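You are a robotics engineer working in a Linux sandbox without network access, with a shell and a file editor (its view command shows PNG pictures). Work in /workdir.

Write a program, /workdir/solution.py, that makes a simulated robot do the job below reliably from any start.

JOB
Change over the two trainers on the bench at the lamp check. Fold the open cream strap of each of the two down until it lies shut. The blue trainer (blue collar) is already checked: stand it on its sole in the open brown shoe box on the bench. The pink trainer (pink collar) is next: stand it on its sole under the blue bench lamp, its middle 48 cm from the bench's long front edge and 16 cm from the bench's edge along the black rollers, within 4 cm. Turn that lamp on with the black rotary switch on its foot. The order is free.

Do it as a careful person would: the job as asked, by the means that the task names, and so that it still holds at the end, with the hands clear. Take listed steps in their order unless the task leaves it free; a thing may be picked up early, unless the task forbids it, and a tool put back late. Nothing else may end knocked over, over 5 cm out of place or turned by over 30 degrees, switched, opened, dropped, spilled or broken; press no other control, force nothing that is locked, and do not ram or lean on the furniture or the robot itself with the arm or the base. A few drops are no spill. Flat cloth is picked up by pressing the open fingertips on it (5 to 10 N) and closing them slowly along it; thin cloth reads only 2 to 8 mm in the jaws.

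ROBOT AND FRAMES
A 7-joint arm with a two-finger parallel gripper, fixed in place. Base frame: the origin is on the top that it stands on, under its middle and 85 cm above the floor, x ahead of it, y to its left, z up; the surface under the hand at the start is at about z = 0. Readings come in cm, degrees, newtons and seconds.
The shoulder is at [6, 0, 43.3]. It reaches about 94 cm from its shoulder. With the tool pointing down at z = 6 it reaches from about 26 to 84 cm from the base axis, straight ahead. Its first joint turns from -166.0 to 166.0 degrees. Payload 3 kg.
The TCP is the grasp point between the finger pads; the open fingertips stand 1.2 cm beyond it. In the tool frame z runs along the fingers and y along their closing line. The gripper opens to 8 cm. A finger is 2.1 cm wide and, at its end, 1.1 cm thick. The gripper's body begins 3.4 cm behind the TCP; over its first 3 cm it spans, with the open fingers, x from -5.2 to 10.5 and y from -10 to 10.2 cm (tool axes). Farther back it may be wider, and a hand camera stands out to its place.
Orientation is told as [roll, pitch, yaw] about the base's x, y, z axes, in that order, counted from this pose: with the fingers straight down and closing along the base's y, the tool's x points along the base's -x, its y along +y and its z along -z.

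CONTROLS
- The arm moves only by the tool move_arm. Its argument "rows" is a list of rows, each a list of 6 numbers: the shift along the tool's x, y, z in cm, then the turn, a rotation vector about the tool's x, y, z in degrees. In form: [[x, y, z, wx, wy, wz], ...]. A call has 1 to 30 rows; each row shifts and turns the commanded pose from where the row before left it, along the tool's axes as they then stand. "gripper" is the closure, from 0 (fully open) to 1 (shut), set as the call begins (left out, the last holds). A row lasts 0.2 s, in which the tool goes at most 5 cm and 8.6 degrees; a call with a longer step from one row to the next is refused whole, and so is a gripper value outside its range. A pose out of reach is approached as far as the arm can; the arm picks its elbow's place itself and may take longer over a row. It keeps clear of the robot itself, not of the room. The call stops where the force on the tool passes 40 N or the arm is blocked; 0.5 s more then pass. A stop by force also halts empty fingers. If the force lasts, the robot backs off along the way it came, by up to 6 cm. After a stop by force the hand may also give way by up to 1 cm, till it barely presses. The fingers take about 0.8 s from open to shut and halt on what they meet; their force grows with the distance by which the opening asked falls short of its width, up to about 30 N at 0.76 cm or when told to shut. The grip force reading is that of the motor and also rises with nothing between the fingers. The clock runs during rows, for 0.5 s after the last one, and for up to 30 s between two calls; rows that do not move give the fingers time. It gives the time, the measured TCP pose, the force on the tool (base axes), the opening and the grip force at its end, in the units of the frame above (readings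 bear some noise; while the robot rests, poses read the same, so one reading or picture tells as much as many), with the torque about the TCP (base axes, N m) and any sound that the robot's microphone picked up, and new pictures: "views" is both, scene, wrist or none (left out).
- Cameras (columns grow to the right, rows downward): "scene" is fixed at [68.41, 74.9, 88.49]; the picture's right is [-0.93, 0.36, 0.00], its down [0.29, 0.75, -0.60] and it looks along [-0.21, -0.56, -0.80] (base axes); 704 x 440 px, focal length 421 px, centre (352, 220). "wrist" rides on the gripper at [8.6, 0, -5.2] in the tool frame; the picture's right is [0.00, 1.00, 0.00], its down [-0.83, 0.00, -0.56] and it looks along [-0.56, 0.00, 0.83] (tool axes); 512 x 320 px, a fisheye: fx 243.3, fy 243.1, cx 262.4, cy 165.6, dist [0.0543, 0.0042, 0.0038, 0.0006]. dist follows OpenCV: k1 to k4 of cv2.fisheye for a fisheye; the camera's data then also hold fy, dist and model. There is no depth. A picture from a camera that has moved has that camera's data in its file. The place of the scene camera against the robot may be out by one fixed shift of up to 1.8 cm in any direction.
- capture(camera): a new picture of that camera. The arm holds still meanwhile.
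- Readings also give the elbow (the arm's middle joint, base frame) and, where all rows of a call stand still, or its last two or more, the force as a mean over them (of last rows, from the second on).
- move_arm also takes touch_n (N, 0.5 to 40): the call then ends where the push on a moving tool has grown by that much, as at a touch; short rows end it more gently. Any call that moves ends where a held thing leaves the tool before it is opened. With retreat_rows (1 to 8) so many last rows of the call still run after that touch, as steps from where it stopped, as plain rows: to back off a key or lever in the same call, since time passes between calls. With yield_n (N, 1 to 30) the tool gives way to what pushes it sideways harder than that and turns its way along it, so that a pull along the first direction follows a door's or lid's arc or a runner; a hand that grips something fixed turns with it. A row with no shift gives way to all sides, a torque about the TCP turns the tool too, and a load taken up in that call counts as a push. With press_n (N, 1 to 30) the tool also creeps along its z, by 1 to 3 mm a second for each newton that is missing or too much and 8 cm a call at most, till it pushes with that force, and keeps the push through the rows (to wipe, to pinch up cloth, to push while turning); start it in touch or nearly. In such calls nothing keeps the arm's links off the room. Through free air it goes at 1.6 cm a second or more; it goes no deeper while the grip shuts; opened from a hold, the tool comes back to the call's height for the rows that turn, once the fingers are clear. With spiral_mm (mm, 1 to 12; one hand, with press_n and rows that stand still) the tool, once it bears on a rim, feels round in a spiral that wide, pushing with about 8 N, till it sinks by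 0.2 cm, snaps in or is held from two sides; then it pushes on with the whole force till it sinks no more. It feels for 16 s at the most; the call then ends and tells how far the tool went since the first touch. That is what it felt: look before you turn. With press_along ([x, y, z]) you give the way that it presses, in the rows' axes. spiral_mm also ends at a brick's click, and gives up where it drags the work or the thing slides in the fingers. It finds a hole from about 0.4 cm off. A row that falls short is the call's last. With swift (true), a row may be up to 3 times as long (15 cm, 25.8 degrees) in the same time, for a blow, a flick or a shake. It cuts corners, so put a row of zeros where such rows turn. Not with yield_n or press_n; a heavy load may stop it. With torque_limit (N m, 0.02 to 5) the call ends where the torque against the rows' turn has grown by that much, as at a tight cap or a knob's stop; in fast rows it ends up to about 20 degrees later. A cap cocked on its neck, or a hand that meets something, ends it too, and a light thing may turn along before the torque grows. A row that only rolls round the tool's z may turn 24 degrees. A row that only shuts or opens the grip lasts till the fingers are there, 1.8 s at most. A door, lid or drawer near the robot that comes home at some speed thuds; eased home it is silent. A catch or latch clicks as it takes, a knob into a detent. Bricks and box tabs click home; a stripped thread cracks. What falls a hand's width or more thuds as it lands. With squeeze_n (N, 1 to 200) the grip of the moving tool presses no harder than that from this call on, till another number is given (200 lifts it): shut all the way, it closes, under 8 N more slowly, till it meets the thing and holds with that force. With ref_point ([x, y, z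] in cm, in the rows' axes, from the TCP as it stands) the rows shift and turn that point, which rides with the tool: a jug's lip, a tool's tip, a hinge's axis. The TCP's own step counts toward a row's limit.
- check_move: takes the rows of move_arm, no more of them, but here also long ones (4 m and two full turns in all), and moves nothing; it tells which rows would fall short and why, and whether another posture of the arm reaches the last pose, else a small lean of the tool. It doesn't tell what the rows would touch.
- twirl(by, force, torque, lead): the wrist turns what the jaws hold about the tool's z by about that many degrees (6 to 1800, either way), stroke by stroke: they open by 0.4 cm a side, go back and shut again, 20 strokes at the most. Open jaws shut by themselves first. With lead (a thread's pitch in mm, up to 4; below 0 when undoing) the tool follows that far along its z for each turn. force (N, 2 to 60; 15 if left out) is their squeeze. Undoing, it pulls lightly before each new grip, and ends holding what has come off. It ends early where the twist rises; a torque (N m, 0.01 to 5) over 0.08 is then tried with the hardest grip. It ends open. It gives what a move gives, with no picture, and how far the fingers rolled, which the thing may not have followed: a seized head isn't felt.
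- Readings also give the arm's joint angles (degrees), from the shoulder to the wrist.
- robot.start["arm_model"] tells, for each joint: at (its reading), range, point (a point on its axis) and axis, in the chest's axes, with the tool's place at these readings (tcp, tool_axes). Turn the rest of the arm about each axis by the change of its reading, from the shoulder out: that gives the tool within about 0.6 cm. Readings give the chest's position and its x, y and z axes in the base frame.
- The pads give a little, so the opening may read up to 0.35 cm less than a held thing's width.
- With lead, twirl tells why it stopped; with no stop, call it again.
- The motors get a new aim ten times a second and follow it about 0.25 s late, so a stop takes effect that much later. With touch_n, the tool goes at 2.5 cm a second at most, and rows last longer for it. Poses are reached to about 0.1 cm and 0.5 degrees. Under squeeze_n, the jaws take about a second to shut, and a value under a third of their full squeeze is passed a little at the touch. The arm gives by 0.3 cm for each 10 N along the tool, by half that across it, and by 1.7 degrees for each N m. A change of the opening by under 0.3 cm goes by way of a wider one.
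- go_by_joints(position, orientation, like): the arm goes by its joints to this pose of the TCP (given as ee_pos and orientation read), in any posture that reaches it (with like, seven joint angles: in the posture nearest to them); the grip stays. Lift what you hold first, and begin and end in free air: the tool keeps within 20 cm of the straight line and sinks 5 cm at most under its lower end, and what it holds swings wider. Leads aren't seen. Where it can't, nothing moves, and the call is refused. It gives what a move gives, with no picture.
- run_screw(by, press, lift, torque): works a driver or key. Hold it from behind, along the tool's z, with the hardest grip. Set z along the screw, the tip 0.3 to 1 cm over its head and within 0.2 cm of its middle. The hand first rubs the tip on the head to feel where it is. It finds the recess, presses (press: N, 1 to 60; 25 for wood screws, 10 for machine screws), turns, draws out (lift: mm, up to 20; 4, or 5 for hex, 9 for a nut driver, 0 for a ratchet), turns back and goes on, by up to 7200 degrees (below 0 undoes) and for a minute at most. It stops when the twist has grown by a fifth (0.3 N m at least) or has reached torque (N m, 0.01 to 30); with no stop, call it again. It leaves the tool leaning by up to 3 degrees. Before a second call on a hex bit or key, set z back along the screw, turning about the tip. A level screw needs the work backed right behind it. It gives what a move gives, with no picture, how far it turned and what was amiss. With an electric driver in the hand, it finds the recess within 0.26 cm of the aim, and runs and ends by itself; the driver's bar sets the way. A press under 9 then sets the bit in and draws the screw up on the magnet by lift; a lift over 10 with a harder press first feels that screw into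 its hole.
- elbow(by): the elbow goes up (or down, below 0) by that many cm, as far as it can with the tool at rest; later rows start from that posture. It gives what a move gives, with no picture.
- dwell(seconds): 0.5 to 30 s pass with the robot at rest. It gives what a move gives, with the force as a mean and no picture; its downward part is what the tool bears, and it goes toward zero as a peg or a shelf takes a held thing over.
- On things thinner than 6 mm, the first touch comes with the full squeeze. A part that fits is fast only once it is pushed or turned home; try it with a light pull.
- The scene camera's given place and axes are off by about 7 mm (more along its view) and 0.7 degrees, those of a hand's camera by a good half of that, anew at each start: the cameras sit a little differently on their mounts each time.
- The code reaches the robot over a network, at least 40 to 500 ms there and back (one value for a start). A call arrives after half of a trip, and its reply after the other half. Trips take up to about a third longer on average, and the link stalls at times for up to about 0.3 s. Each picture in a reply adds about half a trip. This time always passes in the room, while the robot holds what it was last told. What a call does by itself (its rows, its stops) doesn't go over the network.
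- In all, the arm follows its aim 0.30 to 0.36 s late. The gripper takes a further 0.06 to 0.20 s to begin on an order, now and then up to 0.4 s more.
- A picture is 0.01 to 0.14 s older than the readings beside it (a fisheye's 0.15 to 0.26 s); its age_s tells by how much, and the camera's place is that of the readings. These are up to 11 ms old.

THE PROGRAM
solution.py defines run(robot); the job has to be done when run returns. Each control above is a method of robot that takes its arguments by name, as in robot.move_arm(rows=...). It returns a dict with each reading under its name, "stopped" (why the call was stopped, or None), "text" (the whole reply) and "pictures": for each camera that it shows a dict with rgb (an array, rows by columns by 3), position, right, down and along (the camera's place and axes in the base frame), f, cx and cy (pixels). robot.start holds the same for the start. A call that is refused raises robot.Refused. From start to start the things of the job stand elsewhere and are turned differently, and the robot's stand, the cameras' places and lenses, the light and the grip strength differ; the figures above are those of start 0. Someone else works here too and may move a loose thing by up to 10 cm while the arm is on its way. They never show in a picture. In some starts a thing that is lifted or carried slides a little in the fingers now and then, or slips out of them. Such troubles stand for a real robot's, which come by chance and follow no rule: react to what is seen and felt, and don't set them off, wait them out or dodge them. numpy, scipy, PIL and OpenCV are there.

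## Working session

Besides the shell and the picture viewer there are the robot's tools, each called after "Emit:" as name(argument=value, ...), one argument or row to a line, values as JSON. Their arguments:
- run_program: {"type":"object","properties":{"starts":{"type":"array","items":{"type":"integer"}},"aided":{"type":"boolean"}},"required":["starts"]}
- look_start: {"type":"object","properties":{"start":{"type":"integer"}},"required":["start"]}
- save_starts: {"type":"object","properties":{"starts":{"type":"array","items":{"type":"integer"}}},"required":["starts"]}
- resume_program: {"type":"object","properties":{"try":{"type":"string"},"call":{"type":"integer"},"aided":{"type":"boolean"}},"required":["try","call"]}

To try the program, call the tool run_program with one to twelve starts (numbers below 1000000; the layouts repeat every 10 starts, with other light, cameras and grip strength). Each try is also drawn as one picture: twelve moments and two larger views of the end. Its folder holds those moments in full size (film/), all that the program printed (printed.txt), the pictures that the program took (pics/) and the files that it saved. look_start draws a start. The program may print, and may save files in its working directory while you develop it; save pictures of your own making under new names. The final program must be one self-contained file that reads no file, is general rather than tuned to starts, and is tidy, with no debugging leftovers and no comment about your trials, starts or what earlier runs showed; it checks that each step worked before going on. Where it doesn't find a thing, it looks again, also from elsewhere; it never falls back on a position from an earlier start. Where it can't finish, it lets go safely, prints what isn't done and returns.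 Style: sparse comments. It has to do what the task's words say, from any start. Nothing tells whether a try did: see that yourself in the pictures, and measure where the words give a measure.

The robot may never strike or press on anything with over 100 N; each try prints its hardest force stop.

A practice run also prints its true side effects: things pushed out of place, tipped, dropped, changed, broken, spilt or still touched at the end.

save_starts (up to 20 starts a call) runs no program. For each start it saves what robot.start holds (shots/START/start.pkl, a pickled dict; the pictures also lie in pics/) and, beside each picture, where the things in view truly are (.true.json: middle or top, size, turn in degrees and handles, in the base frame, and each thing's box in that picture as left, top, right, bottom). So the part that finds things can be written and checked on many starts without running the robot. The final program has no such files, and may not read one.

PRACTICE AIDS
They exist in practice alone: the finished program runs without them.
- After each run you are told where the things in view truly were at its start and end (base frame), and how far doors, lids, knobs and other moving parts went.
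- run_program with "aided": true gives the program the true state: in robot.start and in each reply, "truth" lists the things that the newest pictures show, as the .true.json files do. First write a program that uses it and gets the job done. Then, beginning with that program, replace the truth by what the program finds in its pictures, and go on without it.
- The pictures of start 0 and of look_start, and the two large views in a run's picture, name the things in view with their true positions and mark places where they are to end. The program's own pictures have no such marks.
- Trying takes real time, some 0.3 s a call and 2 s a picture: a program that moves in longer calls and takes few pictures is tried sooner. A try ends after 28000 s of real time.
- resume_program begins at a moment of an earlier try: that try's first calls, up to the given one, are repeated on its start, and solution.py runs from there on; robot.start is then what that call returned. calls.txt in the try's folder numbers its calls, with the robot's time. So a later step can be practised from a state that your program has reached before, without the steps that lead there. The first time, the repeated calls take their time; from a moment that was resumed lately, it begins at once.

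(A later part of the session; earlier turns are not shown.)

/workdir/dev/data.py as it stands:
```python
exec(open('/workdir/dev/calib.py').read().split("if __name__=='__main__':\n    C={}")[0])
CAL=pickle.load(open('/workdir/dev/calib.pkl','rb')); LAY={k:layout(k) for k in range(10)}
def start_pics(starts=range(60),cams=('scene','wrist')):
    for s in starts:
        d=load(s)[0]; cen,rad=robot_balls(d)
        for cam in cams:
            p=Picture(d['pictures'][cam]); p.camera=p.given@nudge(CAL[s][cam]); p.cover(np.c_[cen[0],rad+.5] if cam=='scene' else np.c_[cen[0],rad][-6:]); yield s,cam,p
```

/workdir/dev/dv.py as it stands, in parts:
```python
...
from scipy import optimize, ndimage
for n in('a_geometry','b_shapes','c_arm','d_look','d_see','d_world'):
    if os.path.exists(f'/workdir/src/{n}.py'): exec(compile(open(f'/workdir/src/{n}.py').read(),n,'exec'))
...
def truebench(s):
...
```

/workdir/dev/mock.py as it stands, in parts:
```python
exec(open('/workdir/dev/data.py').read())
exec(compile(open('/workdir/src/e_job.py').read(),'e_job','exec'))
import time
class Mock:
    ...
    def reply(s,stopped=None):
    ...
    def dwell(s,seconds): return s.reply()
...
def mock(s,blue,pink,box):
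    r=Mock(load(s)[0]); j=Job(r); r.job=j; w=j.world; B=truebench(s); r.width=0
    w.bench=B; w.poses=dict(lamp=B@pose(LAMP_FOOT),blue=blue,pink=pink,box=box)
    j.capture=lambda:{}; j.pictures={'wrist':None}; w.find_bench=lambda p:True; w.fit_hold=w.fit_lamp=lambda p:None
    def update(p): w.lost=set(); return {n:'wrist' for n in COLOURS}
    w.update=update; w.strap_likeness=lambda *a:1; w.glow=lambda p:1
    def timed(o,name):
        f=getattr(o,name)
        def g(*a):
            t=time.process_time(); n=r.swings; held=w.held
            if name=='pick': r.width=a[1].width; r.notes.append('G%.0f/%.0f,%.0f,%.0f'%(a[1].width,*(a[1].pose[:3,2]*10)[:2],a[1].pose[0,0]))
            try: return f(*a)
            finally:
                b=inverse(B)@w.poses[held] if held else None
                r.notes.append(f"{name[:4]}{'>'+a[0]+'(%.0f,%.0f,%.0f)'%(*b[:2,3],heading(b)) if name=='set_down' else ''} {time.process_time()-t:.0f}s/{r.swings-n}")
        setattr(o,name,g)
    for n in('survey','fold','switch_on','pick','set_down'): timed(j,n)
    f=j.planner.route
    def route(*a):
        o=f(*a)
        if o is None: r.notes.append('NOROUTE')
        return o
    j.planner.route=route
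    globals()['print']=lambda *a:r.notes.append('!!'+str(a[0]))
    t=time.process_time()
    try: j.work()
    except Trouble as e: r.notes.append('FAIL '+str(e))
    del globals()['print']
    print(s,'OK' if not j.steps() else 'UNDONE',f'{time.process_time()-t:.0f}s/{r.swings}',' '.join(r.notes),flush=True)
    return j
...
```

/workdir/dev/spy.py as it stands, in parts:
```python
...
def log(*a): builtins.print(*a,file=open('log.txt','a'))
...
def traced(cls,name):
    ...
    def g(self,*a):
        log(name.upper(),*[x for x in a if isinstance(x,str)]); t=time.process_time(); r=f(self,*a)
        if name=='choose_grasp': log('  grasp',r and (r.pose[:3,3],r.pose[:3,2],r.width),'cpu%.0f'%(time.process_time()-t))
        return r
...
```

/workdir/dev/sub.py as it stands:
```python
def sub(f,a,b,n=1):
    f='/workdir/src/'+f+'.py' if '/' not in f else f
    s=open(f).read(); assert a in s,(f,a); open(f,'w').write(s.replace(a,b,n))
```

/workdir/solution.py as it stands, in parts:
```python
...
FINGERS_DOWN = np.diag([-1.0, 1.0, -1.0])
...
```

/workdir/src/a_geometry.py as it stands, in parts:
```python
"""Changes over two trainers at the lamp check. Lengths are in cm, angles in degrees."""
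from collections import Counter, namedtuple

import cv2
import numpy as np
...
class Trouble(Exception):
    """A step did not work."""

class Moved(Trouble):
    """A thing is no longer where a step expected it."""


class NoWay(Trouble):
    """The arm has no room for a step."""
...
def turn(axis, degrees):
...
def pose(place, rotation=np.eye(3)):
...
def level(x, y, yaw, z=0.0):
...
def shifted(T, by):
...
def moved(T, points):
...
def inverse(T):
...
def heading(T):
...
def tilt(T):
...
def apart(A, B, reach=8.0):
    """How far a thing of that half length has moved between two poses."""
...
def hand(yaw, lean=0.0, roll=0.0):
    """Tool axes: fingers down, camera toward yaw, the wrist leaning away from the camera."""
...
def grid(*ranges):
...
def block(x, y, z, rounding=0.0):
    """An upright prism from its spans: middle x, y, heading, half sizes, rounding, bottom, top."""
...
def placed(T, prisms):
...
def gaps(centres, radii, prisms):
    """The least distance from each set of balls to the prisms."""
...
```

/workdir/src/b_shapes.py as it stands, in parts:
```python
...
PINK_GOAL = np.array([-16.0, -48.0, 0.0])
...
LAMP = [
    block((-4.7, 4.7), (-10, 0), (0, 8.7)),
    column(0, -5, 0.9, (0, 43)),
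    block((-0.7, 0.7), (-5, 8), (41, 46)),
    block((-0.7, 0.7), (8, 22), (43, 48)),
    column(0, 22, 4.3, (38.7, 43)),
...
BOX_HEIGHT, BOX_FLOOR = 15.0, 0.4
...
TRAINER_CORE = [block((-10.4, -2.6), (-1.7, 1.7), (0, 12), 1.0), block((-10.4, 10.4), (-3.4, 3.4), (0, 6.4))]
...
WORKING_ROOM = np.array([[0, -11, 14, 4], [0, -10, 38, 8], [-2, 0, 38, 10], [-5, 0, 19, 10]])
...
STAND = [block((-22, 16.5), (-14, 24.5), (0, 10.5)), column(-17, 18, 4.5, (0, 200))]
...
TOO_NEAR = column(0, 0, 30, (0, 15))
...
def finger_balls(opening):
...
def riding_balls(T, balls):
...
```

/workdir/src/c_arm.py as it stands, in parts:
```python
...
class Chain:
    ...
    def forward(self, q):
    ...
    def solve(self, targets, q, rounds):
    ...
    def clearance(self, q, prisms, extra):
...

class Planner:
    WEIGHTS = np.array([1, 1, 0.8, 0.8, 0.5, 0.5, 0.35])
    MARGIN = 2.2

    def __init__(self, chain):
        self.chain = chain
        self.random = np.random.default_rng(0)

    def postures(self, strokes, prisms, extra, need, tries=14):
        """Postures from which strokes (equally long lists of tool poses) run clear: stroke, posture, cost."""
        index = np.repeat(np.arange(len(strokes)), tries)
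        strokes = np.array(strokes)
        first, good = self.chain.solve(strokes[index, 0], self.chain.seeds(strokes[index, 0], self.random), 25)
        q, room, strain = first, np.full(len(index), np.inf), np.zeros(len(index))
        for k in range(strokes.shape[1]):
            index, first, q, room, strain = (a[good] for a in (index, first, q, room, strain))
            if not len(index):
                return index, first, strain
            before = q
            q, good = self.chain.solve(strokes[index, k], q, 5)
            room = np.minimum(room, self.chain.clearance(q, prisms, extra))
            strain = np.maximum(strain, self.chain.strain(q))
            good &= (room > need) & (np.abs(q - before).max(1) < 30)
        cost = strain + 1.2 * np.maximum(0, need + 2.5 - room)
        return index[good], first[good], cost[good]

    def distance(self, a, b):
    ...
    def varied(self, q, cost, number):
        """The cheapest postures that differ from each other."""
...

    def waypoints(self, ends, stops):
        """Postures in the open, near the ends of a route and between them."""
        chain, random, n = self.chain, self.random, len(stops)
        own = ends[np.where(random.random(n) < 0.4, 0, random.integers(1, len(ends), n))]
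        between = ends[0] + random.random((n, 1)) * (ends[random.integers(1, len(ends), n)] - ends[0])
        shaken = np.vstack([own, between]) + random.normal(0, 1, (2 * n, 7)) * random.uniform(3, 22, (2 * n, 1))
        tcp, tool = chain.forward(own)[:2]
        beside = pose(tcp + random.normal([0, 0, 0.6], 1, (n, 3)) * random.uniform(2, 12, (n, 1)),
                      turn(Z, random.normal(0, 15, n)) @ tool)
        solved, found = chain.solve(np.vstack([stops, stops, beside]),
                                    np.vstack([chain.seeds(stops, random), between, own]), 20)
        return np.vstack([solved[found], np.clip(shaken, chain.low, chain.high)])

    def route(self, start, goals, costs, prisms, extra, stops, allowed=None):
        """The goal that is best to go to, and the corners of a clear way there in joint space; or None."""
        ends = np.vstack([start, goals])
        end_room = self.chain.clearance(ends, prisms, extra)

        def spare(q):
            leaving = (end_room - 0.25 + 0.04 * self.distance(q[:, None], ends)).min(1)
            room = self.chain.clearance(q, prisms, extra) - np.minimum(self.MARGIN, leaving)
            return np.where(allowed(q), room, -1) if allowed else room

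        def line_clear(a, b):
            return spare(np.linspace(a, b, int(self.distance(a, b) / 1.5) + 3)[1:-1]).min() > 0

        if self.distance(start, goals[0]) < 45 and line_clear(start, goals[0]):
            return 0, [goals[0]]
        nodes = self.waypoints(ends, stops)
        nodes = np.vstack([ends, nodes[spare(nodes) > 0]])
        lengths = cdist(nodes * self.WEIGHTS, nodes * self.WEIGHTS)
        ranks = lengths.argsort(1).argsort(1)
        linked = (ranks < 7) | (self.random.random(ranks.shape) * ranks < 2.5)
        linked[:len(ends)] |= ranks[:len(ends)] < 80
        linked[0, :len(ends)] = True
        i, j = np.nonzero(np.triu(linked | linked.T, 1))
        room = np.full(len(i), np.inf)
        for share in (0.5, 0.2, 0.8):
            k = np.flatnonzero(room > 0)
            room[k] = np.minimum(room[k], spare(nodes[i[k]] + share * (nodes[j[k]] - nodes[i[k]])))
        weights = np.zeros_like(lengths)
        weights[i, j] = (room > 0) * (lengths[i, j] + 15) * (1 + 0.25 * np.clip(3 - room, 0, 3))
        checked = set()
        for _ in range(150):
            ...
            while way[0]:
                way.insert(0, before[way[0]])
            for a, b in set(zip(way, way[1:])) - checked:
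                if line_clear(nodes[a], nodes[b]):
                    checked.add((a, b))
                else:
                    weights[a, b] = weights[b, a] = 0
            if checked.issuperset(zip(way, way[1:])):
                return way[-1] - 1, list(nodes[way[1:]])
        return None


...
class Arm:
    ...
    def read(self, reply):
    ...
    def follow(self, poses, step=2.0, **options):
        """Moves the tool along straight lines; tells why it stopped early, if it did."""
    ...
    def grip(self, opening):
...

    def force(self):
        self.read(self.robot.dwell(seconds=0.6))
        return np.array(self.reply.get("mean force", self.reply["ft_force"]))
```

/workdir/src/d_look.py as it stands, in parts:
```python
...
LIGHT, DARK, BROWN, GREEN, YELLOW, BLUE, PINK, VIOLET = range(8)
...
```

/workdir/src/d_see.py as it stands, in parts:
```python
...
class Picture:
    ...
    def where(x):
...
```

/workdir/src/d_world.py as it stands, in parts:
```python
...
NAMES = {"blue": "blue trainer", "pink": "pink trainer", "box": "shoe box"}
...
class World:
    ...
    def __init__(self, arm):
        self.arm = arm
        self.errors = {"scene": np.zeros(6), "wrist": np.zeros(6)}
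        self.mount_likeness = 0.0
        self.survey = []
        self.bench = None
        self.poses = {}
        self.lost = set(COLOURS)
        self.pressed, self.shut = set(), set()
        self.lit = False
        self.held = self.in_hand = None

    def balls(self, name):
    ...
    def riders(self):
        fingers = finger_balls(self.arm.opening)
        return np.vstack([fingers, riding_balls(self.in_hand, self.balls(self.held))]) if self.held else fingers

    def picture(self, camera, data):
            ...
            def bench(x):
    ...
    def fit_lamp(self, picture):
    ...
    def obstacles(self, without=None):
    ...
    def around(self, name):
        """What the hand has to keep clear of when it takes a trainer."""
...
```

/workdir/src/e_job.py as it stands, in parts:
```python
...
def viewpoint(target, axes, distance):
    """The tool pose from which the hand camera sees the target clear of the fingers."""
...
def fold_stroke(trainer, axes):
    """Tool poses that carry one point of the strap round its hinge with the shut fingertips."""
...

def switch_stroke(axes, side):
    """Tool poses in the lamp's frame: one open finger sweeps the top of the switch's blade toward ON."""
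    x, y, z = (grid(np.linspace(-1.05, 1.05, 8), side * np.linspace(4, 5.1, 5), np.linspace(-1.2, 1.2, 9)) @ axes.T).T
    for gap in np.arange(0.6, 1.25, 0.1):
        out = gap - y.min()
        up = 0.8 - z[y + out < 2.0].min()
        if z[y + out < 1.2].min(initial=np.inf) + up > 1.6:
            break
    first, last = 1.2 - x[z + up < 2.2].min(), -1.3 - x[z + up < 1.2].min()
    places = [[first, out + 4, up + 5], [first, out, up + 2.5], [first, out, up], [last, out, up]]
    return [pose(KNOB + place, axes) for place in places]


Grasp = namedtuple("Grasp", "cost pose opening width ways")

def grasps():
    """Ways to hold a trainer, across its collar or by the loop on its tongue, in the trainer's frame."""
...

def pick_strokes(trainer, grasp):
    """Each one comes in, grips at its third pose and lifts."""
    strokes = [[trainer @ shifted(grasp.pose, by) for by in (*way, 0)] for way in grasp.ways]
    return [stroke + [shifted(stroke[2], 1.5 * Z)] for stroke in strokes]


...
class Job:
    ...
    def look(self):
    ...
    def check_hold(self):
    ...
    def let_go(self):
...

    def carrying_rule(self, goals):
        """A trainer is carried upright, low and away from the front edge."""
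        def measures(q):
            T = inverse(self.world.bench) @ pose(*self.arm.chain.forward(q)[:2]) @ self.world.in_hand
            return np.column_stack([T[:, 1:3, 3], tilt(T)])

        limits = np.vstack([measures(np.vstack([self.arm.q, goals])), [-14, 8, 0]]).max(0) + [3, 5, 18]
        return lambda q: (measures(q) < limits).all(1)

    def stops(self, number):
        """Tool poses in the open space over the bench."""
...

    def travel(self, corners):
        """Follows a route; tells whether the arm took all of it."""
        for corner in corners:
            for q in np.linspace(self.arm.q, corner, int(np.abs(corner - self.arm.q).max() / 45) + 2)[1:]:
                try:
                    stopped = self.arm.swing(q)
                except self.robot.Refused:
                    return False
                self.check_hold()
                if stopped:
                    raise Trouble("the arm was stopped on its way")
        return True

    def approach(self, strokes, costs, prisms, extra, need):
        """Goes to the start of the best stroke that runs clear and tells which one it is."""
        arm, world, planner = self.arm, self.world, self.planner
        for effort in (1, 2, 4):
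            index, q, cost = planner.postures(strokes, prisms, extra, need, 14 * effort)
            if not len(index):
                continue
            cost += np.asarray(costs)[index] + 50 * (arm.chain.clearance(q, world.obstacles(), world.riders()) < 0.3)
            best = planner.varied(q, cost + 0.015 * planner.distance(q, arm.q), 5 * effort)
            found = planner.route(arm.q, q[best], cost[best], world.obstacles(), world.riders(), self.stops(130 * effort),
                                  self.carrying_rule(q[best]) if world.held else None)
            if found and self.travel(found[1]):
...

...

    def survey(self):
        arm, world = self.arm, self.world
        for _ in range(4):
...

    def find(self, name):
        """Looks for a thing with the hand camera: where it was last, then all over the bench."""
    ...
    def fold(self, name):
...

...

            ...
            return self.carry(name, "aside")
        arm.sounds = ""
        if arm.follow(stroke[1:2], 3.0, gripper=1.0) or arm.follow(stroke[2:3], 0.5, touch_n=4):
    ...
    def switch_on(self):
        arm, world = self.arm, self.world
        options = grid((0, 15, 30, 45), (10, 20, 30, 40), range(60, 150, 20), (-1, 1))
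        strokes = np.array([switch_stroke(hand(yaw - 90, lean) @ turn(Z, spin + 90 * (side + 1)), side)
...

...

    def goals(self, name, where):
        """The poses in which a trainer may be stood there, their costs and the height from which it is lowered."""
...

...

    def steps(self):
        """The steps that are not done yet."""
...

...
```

```bash
cd /workdir; cat > dev/t_trap.py <<'E'
exec(open('/workdir/dev/mock.py').read().split("if __name__")[0])
class Stop(Exception): pass
_r=Planner.route
def route(self,start,goals,costs,prisms,extra,stops,allowed=None):
    o=_r(self,start,goals,costs,prisms,extra,stops,allowed)
    if o is None and allowed:
        ch=self.chain; np.set_printoptions(precision=1,suppress=True,linewidth=200)
        B=truebench(s); P=builtins.print
        P('start',start,ch.clearance(start[None],prisms,extra)); P('goals',goals,ch.clearance(goals,prisms,extra),allowed(goals))
        c,r=ch.balls(start[None],extra)
        for k in range(len(r)):
            g=np.array([gaps(c[:,k:k+1],r[k:k+1],[p])[0] for p in prisms])
            if g.min()<3: P(k,moved(inverse(B),c[0,k]),r[k],g.min().round(1),g.argmin())
        T=pose(*[a[0] for a in ch.forward(start[None])[:2]])
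        for d in ([1,0,0],[-1,0,0],[0,1,0],[.7,.7,0],[-.7,.7,0],[0,0,1]):
            q=start[None]; out=[]
            for k in range(1,16):
                q,ok=ch.solve(shifted(T,B[:3,:3]@d*k)[None],q,5); out.append(ch.clearance(q,prisms,extra)[0] if ok[0] else -9)
            P(d,np.array(out))
        raise Stop
    return o
import builtins
Planner.route=route
s=int(sys.argv[1]); L={n:T for _,T,n in LAY[s%10]}
try: mock(s,L[BLUE],L[PINK],L[BROWN])
except Stop: pass
E
export OMP_NUM_THREADS=1; python dev/t_trap.py 2
```

```text
start [ 99.9  29.5 -34.8 154.6 121.   11.6 104.6] [2.5]
goals [[107.7  19.1 -14.4 150.   46.4  18.8  34. ]
 [ 91.   18.1   0.2 151.3  34.7  15.4  42.3]
 [ 65.9  20.2  -6.8 145.9  -0.2  22.6 -15.4]
 [ 83.3  21.9 -21.2 145.6  15.   23.4 -26.3]
 [ 65.6  19.1  20.2 153.1   9.4  12.2  60.7]] [2.1 2.1 1.9 1.9 2.1] [ True  True  True  True  True]
[1, 0, 0] [ 2.5  2.2  1.5  0.9 -9.  -9.  -9.  -9.  -9.  -9.  -9.  -9.  -9.  -9.  -9. ]
[-1, 0, 0] [ 2.5  2.5  2.5  2.5  2.5  2.3  1.6  0.8  0.1 -0.6 -1.3 -9.  -9.  -9.  -9. ]
[0, 1, 0] [ 2.5  2.5  2.5  2.5  2.5  2.3  1.6 -9.  -9.  -9.  -9.   0.3  0.8  1.4  1.3]
[0.7, 0.7, 0] [ 2.5  2.5  2.5 -9.  -9.  -9.  -9.  -9.  -9.  -9.   1.2  1.   0.9  0.5  0.5]
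[-0.7, 0.7, 0] [ 2.5  2.5  2.5  2.5  1.6  0.6 -0.4 -1.4 -2.4 -3.4 -4.4 -5.4 -6.4 -7.4 -8.3]
[0, 0, 1] [ 3.4  3.1  3.  -9.  -9.  -9.  -9.  -9.  -9.  -9.  -9.  -9.  -9.  -9.  -9. ]
```

```bash
cd /workdir; cp -r src src_v1; python - <<'E'
exec(open('dev/sub.py').read())
# planner: memory of corners, world-aware way
s=open('src/c_arm.py').read()
s=s.replace('''        self.random = np.random.default_rng(0)

    def postures(self, strokes, prisms, extra, need, tries=14):
        """Postures from which strokes (equally long lists of tool poses) run clear: stroke, posture, cost."""
        index = np.repeat(np.arange(len(strokes)), tries)
        strokes = np.array(strokes)
''','''        self.random = np.random.default_rng(0)
        self.known = np.zeros((0, 7))

    def postures(self, task, effort=1):
        """Postures from which the task's strokes run clear: for each the stroke's number, the posture and a cost."""
        strokes, prisms, extra, need = np.array(task.strokes), task.prisms, task.extra, task.need
        index = np.repeat(np.arange(len(strokes)), 14 * effort)
''')
s=s.replace('''        cost = strain + 1.2 * np.maximum(0, need + 2.5 - room)
''','''        cost = np.asarray(task.costs)[index] + strain + 1.2 * np.maximum(0, need + 2.5 - room)
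''')
s=s.replace('''class Planner:''','''# Strokes are equally long lists of tool poses. The arm and the extra balls need some room from the prisms.
Task = namedtuple("Task", "strokes costs prisms extra need")


class Planner:''')
s=s.replace('''    def waypoints(self, ends, stops):
        """Postures in the open, near the ends of a route and between them."""
        chain, random, n = self.chain, self.random, len(stops)
''','''    def stops(self, world, number):
        """Tool poses in the open space over the bench."""
        frames = world.bench @ level(*self.random.uniform([-34, -52, 0, 2], [14, -8, 360, 22], (number, 4)).T)
        if world.held:
            return frames @ inverse(world.in_hand)
        leans = turn(X, self.random.normal(0, 18, number)) @ turn(Y, self.random.normal(0, 18, number))
        return frames @ pose(np.tile(16 * Z, (number, 1)), leans @ FINGERS_DOWN)

    def waypoints(self, ends, stops):
        """Postures in the open, near the ends of a route and between them."""
        chain, random, n = self.chain, self.random, len(stops)
''')
s=s.replace('''    def route(self, start, goals, costs, prisms, extra, stops, allowed=None):
        """The goal that is best to go to, and the corners of a clear way there in joint space; or None."""
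        ends = np.vstack([start, goals])
''','''    def carriage(self, world, q):
        """How near the front edge, how high and how tilted the held trainer is."""
        T = inverse(world.bench) @ pose(*self.chain.forward(q)[:2]) @ world.in_hand
        return np.column_stack([T[:, 1:3, 3], tilt(T)])

    def route(self, world, start, goals, costs, effort):
        """The goal that is best to go to, and the corners of a clear way there in joint space; or None."""
        ends, prisms, extra = np.vstack([start, goals]), world.obstacles(), world.riders()
        if world.held:
            limits = np.vstack([self.carriage(world, ends), [-14, 8, 0]]).max(0) + [3, 5, 18]
''')
s=s.replace('''np.where(allowed(q), room, -1) if allowed else room''','''np.where((self.carriage(world, q) < limits).all(1), room, -1) if world.held else room''')
s=s.replace('''        nodes = self.waypoints(ends, stops)
        nodes = np.vstack([ends, nodes[spare(nodes) > 0]])
''','''        nodes = self.waypoints(ends, self.stops(world, 130 * effort))
        known = self.known[spare(self.known) > 0] if len(self.known) else self.known
        nodes = np.vstack([ends, known, nodes[spare(nodes) > 0]])
''')
s=s.replace('''        linked[0, :len(ends)] = True
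''','''        linked[:len(ends), :len(ends) + len(known)] = True
        linked[:len(ends) + len(known)] |= np.eye(len(ends) + len(known), len(nodes), 1, bool)
''')
s=s.replace('''                return way[-1] - 1, list(nodes[way[1:]])
        return None
''','''                self.known = np.vstack([self.known[-30:], nodes[way]])
                return way[-1] - 1, list(nodes[way[1:]])
        return None

    def way(self, world, start, task, efforts=(1, 2, 4)):
        """The number of the task's best stroke and the corners of a way to its start; or None."""
        for effort in efforts:
            index, q, cost = self.postures(task, effort)
            if len(index):
                cost += 50 * (self.chain.clearance(q, world.obstacles(), world.riders()) < 0.3)
                best = self.varied(q, cost + 0.015 * self.distance(q, start), 5 * effort)
                found = self.route(world, start, q[best], cost[best], effort)
                if found:
                    return index[best[found[0]]], found[1]
            elif effort > 1:
                break
        return None
''')
open('src/c_arm.py','w').write(s)
E
sed -n '/^class Planner/,/^# ---.*the arm/p' src/c_arm.py | head -5
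```

```text
class Planner:
    WEIGHTS = np.array([1, 1, 0.8, 0.8, 0.5, 0.5, 0.35])
    MARGIN = 2.2

    def __init__(self, chain):
```

```bash
cd /workdir; python - <<'E'
exec(open('dev/sub.py').read())
s=open('src/e_job.py').read()
a=s.index('    def carrying_rule'); b=s.index('    def travel')
s=s[:a]+s[b:]
a=s.index('    def approach'); b=s.index('    def survey')
s=s[:a]+'''    def approach(self, task):
        """Goes to the start of the best stroke that runs clear and tells which one it is."""
        for _ in range(3):
            found = self.planner.way(self.world, self.arm.q, task)
            if not found:
                break
            if self.travel(found[1]):
                return found[0]
        raise NoWay("the arm found no clear way")

    def go_to_view(self, target, distance, lean=20):
        options = grid(range(0, 360, 30), (-15, 0, 15))
        strokes = [[viewpoint(target, hand(yaw, lean + more), distance)] for yaw, more in options]
        self.approach(Task(strokes, np.abs(options[:, 1]) / 15, self.world.obstacles(), self.world.riders(), 2.0))

'''+s[b:]
a=s.index('    def aim'); b=s.index('        arm.sounds = ""')
s=s[:a]+'''    def confirm(self, name):
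        """Looks once more before a stroke; gives the small move that corrects the stroke."""
        expected = self.world.poses[name]
        if self.look().get(name) != "wrist":
            self.find(name)
        elif apart(expected, self.world.poses[name]) < 1.5:
            return self.world.poses[name] @ inverse(expected)
        raise Trouble(f"the {NAMES[name]} was not where it had been")

    def fold(self, name):
        arm, world = self.arm, self.world
        task = fold_task(world, name)
        try:
            k = self.approach(task)
        except NoWay:
            return self.carry(name, "aside")
        stroke = self.confirm(name) @ task.strokes[k]
'''+s[b:]
a=s.index('        options = grid((0, 15, 30, 45), (10, 20'); b=s.index('        arm.sounds = ""',a)
s=s[:a]+'''        task, expected = switch_task(world), world.poses["lamp"]
        arm.grip(8.0)
        k = self.approach(task)
        self.look()
        world.fit_lamp(self.pictures["wrist"])
        stroke = world.poses["lamp"] @ inverse(expected) @ task.strokes[k]
'''+s[b:]
a=s.index('    def goals'); b=s.index('    def steps')
s=s[:a]+'''    def holds(self, name, where):
        """Ways to take a trainer that leave room to stand it there, the best first: grasp, stroke and posture."""
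        world, planner, options = self.world, self.planner, []
        for grasp in grasps():
            task = pick_task(world, name, grasp)
            index, q, cost = planner.postures(task)
            if len(index):
                options.append((cost.min(), grasp, [(cost[k], task.strokes[index[k]], q[k]) for k in planner.varied(q, cost, 2)]))
        holds = []
        for least, grasp, picks in sorted(options, key=lambda option: option[0]):
            if len(holds) < 6 or least < sorted(hold[0] for hold in holds)[0] - 0.5:
                there = planner.postures(set_down_task(world.holding(name, grasp), where))[2]
                holds += [(cost + there.min(), grasp, stroke, q) for cost, stroke, q in picks if len(there)]
        return [hold[1:] for hold in sorted(holds, key=lambda hold: hold[0])]

    def reach_for(self, name, where):
        """Goes to where the trainer can be taken and carried there; gives the grasp and its stroke, or None."""
        world, planner = self.world, self.planner
        for grasp, stroke, q in self.holds(name, where)[:6]:
            lifted, future = q[None], world.holding(name, grasp)
            for target in stroke:
                lifted = self.arm.chain.solve(target[None], lifted, 5)[0]
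            if planner.way(future, lifted[0], set_down_task(future, where), (1, 2)):
                found = planner.route(world, self.arm.q, q[None], 0, 1) or planner.route(world, self.arm.q, q[None], 0, 3)
                if found and self.travel(found[1]):
                    return grasp, self.confirm(name) @ stroke
        return None

    def pick(self, name, grasp, stroke):
        arm, world = self.arm, self.world
        arm.grip(grasp.opening)
        if arm.follow(stroke[1:3], 0.5, touch_n=4) and apart(arm.pose, stroke[2], 0) > 0.6:
            arm.follow(stroke[1::-1])
            raise Trouble(f"the hand met something above the {NAMES[name]}")
        in_hand = inverse(arm.pose) @ world.poses[name]
        arm.grip(0)
        if abs(arm.opening - grasp.width) > 0.8:
            arm.grip(grasp.opening)
            arm.follow(stroke[1::-1])
            raise Trouble(f"the fingers did not close well on the {NAMES[name]}")
        world.held, world.grasp, world.in_hand = name, grasp, in_hand
        arm.follow(stroke[3:], 0.4)
        self.check_hold()
        self.look()

    def set_down(self, where):
        arm, world = self.arm, self.world
        for _ in range(4):
            task = set_down_task(world, where)
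            k = self.approach(task)
            goal, box = task.strokes[k] @ world.in_hand, world.poses["box"]
            self.look()
            if where == "box":
                goal = world.poses["box"] @ inverse(box) @ goal
            stroke = goal @ inverse(world.in_hand)
            if apart(stroke[-1], task.strokes[k][-1]) < 2:
                break
        arm.follow(stroke[:1], 1.0)
        arm.follow([shifted(stroke[-1], -1.5 * Z)], 0.5, touch_n=5)
        self.check_hold()
        if arm.pose[2, 3] > stroke[-1][2, 3] + 1.5:
            arm.follow(stroke[:1], 1.0)
            raise Trouble(f"the {NAMES[world.held]} met something on its way down")
        self.let_go()
        arm.grip(world.grasp.opening)
        arm.follow(stroke[:1], 1.5)

    def carry(self, name, where):
        world = self.world
        if not world.held:
            if where == "box":
                self.find("box")
            taken = self.reach_for(name, where)
            if not taken and where != "aside":
                where, taken = "aside", self.reach_for(name, "aside")
            if not taken:
                raise NoWay(f"no grasp suits the {NAMES[name]}")
            self.pick(name, *taken)
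        try:
            self.set_down(where)
        except NoWay:
            self.set_down("aside")
        self.find(name)

'''+s[b:]
s=s.replace('''def switch_stroke(''','''def fold_task(world, name):
    trainer = world.poses[name]
    options = grid(range(0, 360, 30), (10, -5, 25), (0, -15, 15))
    axes = [hand(heading(trainer) + yaw, lean, roll) for yaw, lean, roll in options]
    return Task(np.array([[viewpoint(moved(trainer, [0, -2, 7]), R, 22)] + fold_stroke(trainer, R) for R in axes]),
                np.abs(options[:, 1] - 8) / 15 + np.abs(options[:, 2]) / 10,
                np.vstack([world.obstacles(name), placed(trainer, TRAINER_CORE)]), finger_balls(0), 1.4)


def switch_stroke(''')
s=s.replace('''Grasp = namedtuple(''','''def switch_task(world):
    options = grid((0, 15, 30, 45), (10, 20, 30, 40), range(60, 150, 20), (-1, 1))
    strokes = [switch_stroke(hand(yaw - 90, lean) @ turn(Z, spin + 90 * (side + 1)), side) for yaw, lean, spin, side in options]
    lamp = placed(world.poses["lamp"], LAMP[1:] + [block((-4.7, 4.7), (-10, -1.5), (0, 8.7))])
    return Task(world.poses["lamp"] @ strokes, np.abs(options[:, 1] - 30) / 20,
                np.vstack([world.obstacles("lamp"), lamp]), finger_balls(8), 1.0)


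Grasp = namedtuple(''')
a=s.index('def pick_strokes'); b=s.index('# -----',a)
s=s[:a]+'''def pick_task(world, name, grasp):
    """Each stroke comes in, grips at its third pose and lifts."""
    strokes = [[world.poses[name] @ shifted(grasp.pose, by) for by in (*way, 0)] for way in grasp.ways]
    return Task(np.array([stroke + [shifted(stroke[2], 1.5 * Z)] for stroke in strokes]),
                grasp.cost + 0.15 * np.arange(len(strokes)), world.around(name), finger_balls(grasp.opening), 0.6)


def free_places(world):
    """Poses on the open bench with room to work on the held trainer, and their costs."""
    places = world.bench @ level(*grid(range(-30, -4, 4), range(-38, -12, 4), range(0, 360, 30)).T)
    balls = np.vstack([world.balls(world.held), WORKING_ROOM])
    room = gaps(balls[:, :3] @ places[:, :3, :3].transpose(0, 2, 1) + places[:, None, :3, 3], balls[:, 3],
                np.vstack([world.obstacles(), STAND, TOO_NEAR]))
    costs = np.maximum(0, 4 - room) + 0.03 * apart(places, world.poses[world.held])
    best = np.argsort(costs)[:40]
    return places[best], costs[best]


def set_down_task(world, where):
    height = 4.0
    if where == "box":
        options = grid((0, 180), (0, -12, 12, -24, 24), (0, 1))
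        goals = [world.poses["box"] @ level(0, 0, yaw, BOX_FLOOR) @ level(0, 0.08 * aside * off, off) for yaw, off, aside in options]
        costs, height = np.abs(options[:, 1]) / 24, BOX_HEIGHT + 2
    elif where == "lamp":
        yaws = np.arange(0, 360, 15)
        goals, costs = world.bench @ level(*PINK_GOAL[:2], yaws), np.abs(np.sin(np.radians(yaws)))
    else:
        goals, costs = free_places(world)
    strokes = [[shifted(goal @ inverse(world.in_hand), z * Z) for z in np.linspace(height, 0, 5)] for goal in goals]
    return Task(np.array(strokes), costs, world.obstacles(), world.riders(), 0.6)


'''+s[b:]
open('src/e_job.py','w').write(s)
sub('a_geometry','''class Moved(Trouble):
    """A thing is no longer where a step expected it."""


''','')
sub('a_geometry','from collections import Counter, namedtuple\n','from collections import Counter, namedtuple\nfrom copy import copy\n')
sub('d_world','self.held = self.in_hand = None','self.held = self.grasp = self.in_hand = None')
sub('d_world','''        fingers = finger_balls(self.arm.opening)
        return np.vstack([fingers, riding_balls(self.in_hand, self.balls(self.held))]) if self.held else fingers
''','''        if not self.held:
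            return finger_balls(self.arm.opening)
        return np.vstack([finger_balls(self.grasp.opening), riding_balls(self.in_hand, self.balls(self.held))])

    def holding(self, name, grasp):
        """The world as it would be with that trainer in the hand."""
        future = copy(self)
        future.held, future.grasp, future.in_hand = name, grasp, inverse(grasp.pose)
        return future
''')
sub('c_arm','''
    def force(self):
        self.read(self.robot.dwell(seconds=0.6))
        return np.array(self.reply.get("mean force", self.reply["ft_force"]))
''','')
sub('dev/spy.py',"""        if name=='choose_grasp': log('  grasp',r and (r.pose[:3,3],r.pose[:3,2],r.width),'cpu%.0f'%(time.process_time()-t))""","""        if name=='reach_for': log('  grasp',r and (r[0].pose[:3,3],r[0].pose[:3,2],r[0].width),'cpu%.0f'%(time.process_time()-t))""")
sub('dev/spy.py',"'choose_grasp'","'reach_for'")
sub('dev/mock.py',"'switch_on','pick'","'switch_on','reach_for','pick'")
E
head -3 dev/calib.py; grep -n "exec" dev/dv.py dev/calib.py; export OMP_NUM_THREADS=1; (timeout 570 python dev/mock.py l 3 0 5 6 7| cut -c1-900) & (timeout 570 python dev/mock.py l 2 4 8 9 1| cut -c1-900); wait
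```

```text
exec(open('/workdir/dev/t_mount.py').read().split("if __name__")[0])
def robot_balls(d):
    ch=Chain(d); q=np.array([d['joint angles']],float)
dev/dv.py:7:    if os.path.exists(f'/workdir/src/{n}.py'): exec(compile(open(f'/workdir/src/{n}.py').read(),n,'exec'))
dev/calib.py:1:exec(open('/workdir/dev/t_mount.py').read().split("if __name__")[0])
3 OK 58s/45 surv 4s/3 reac 8s/2 G2/-0,-7,-0 pick 0s/0 set_>aside(-10,-30,-60) 1s/2 fold 12s/5 fold 2s/2 fold 2s/1 NOROUTE reac 12s/2 G6/0,0,1 pick 0s/0 set_>box(17,-13,-56) 1s/3 swit 5s/12 reac 9s/2 G6/2,-0,1 pick 0s/0 set_>lamp(-16,-48,-150) 0s/2
0 OK 40s/50 surv 3s/4 fold 4s/3 fold 3s/1 reac 6s/6 G6/2,-0,1 pick 0s/0 set_>box(19,-8,-3) 1s/5 swit 5s/11 reac 9s/3 G6/2,-0,1 pick 0s/0 set_>lamp(-16,-48,-150) 1s/2
5 OK 39s/39 surv 0s/1 fold 2s/2 fold 2s/1 reac 6s/3 G6/2,-0,1 pick 0s/0 set_>box(19,-9,8) 1s/4 swit 5s/12 reac 12s/2 G6/2,-0,1 pick 0s/0 set_>lamp(-16,-48,-135) 0s/1
6 OK 46s/35 surv 0s/1 fold 5s/2 fold 3s/2 reac 6s/3 G6/0,0,1 pick 0s/0 set_>box(15,-15,-112) 1s/4 NOROUTE swit 9s/10 reac 10s/2 G6/2,-0,1 pick 0s/0 set_>lamp(-16,-48,-135) 0s/2
7 OK 43s/48 surv 0s/1 fold 4s/3 fold 4s/3 reac 4s/4 G2/0,3,0 pick 0s/0 set_>box(17,-10,-142) 1s/6 swit 4s/12 reac 13s/2 G6/2,-0,1 pick 0s/0 set_>lamp(-16,-48,-135) 1s/3
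2 OK 63s/73 surv 3s/3 reac 8s/5 G2/-0,-5,-0 pick 0s/0 set_>aside(-10,-38,-150) 1s/3 fold 14s/10 fold 3s/5 fold 4s/6 reac 8s/3 G2/0,0,0 pick 0s/0 set_>box(19,-12,20) 1s/9 swit 5s/12 reac 12s/4 G6/2,-0,1 pick 0s/0 set_>lamp(-16,-48,-135) 1s/3
4 OK 71s/62 surv 0s/1 NOROUTE NOROUTE fold 20s/8 fold 4s/6 reac 5s/5 G6/2,-0,1 pick 0s/0 set_>box(17,-14,-18) 1s/6 swit 4s/13 reac 10s/5 G6/2,-0,1 pick 0s/0 set_>lamp(-16,-48,-165) 1s/3 NOROUTE NOROUTE
8 OK 36s/39 surv 3s/2 fold 3s/1 fold 3s/1 reac 7s/3 G6/0,0,1 pick 0s/0 set_>box(12,-13,-0) 1s/6 swit 5s/9 reac 6s/2 G2/0,5,0 pick 0s/0 set_>lamp(-16,-48,-165) 1s/3
9 OK 39s/54 surv 2s/3 fold 4s/2 fold 3s/1 NOROUTE reac 6s/6 G1/-3,0,1 pick 0s/0 set_>box(15,-14,55) 1s/10 swit 4s/12 reac 7s/3 G6/2,-0,1 pick 0s/0 set_>lamp(-16,-48,-135) 1s/4
1 OK 39s/56 surv 3s/2 fold 4s/4 fold 4s/2 NOROUTE reac 5s/5 G2/0,3,-0 pick 0s/0 set_>box(15,-17,-179) 1s/10 swit 5s/13 reac 8s/3 G2/0,5,0 pick 0s/0 set_>lamp(-16,-48,165) 1s/4
```

```bash
cd /workdir; dev/build dev/spy.py
```

```text
(no output)
```

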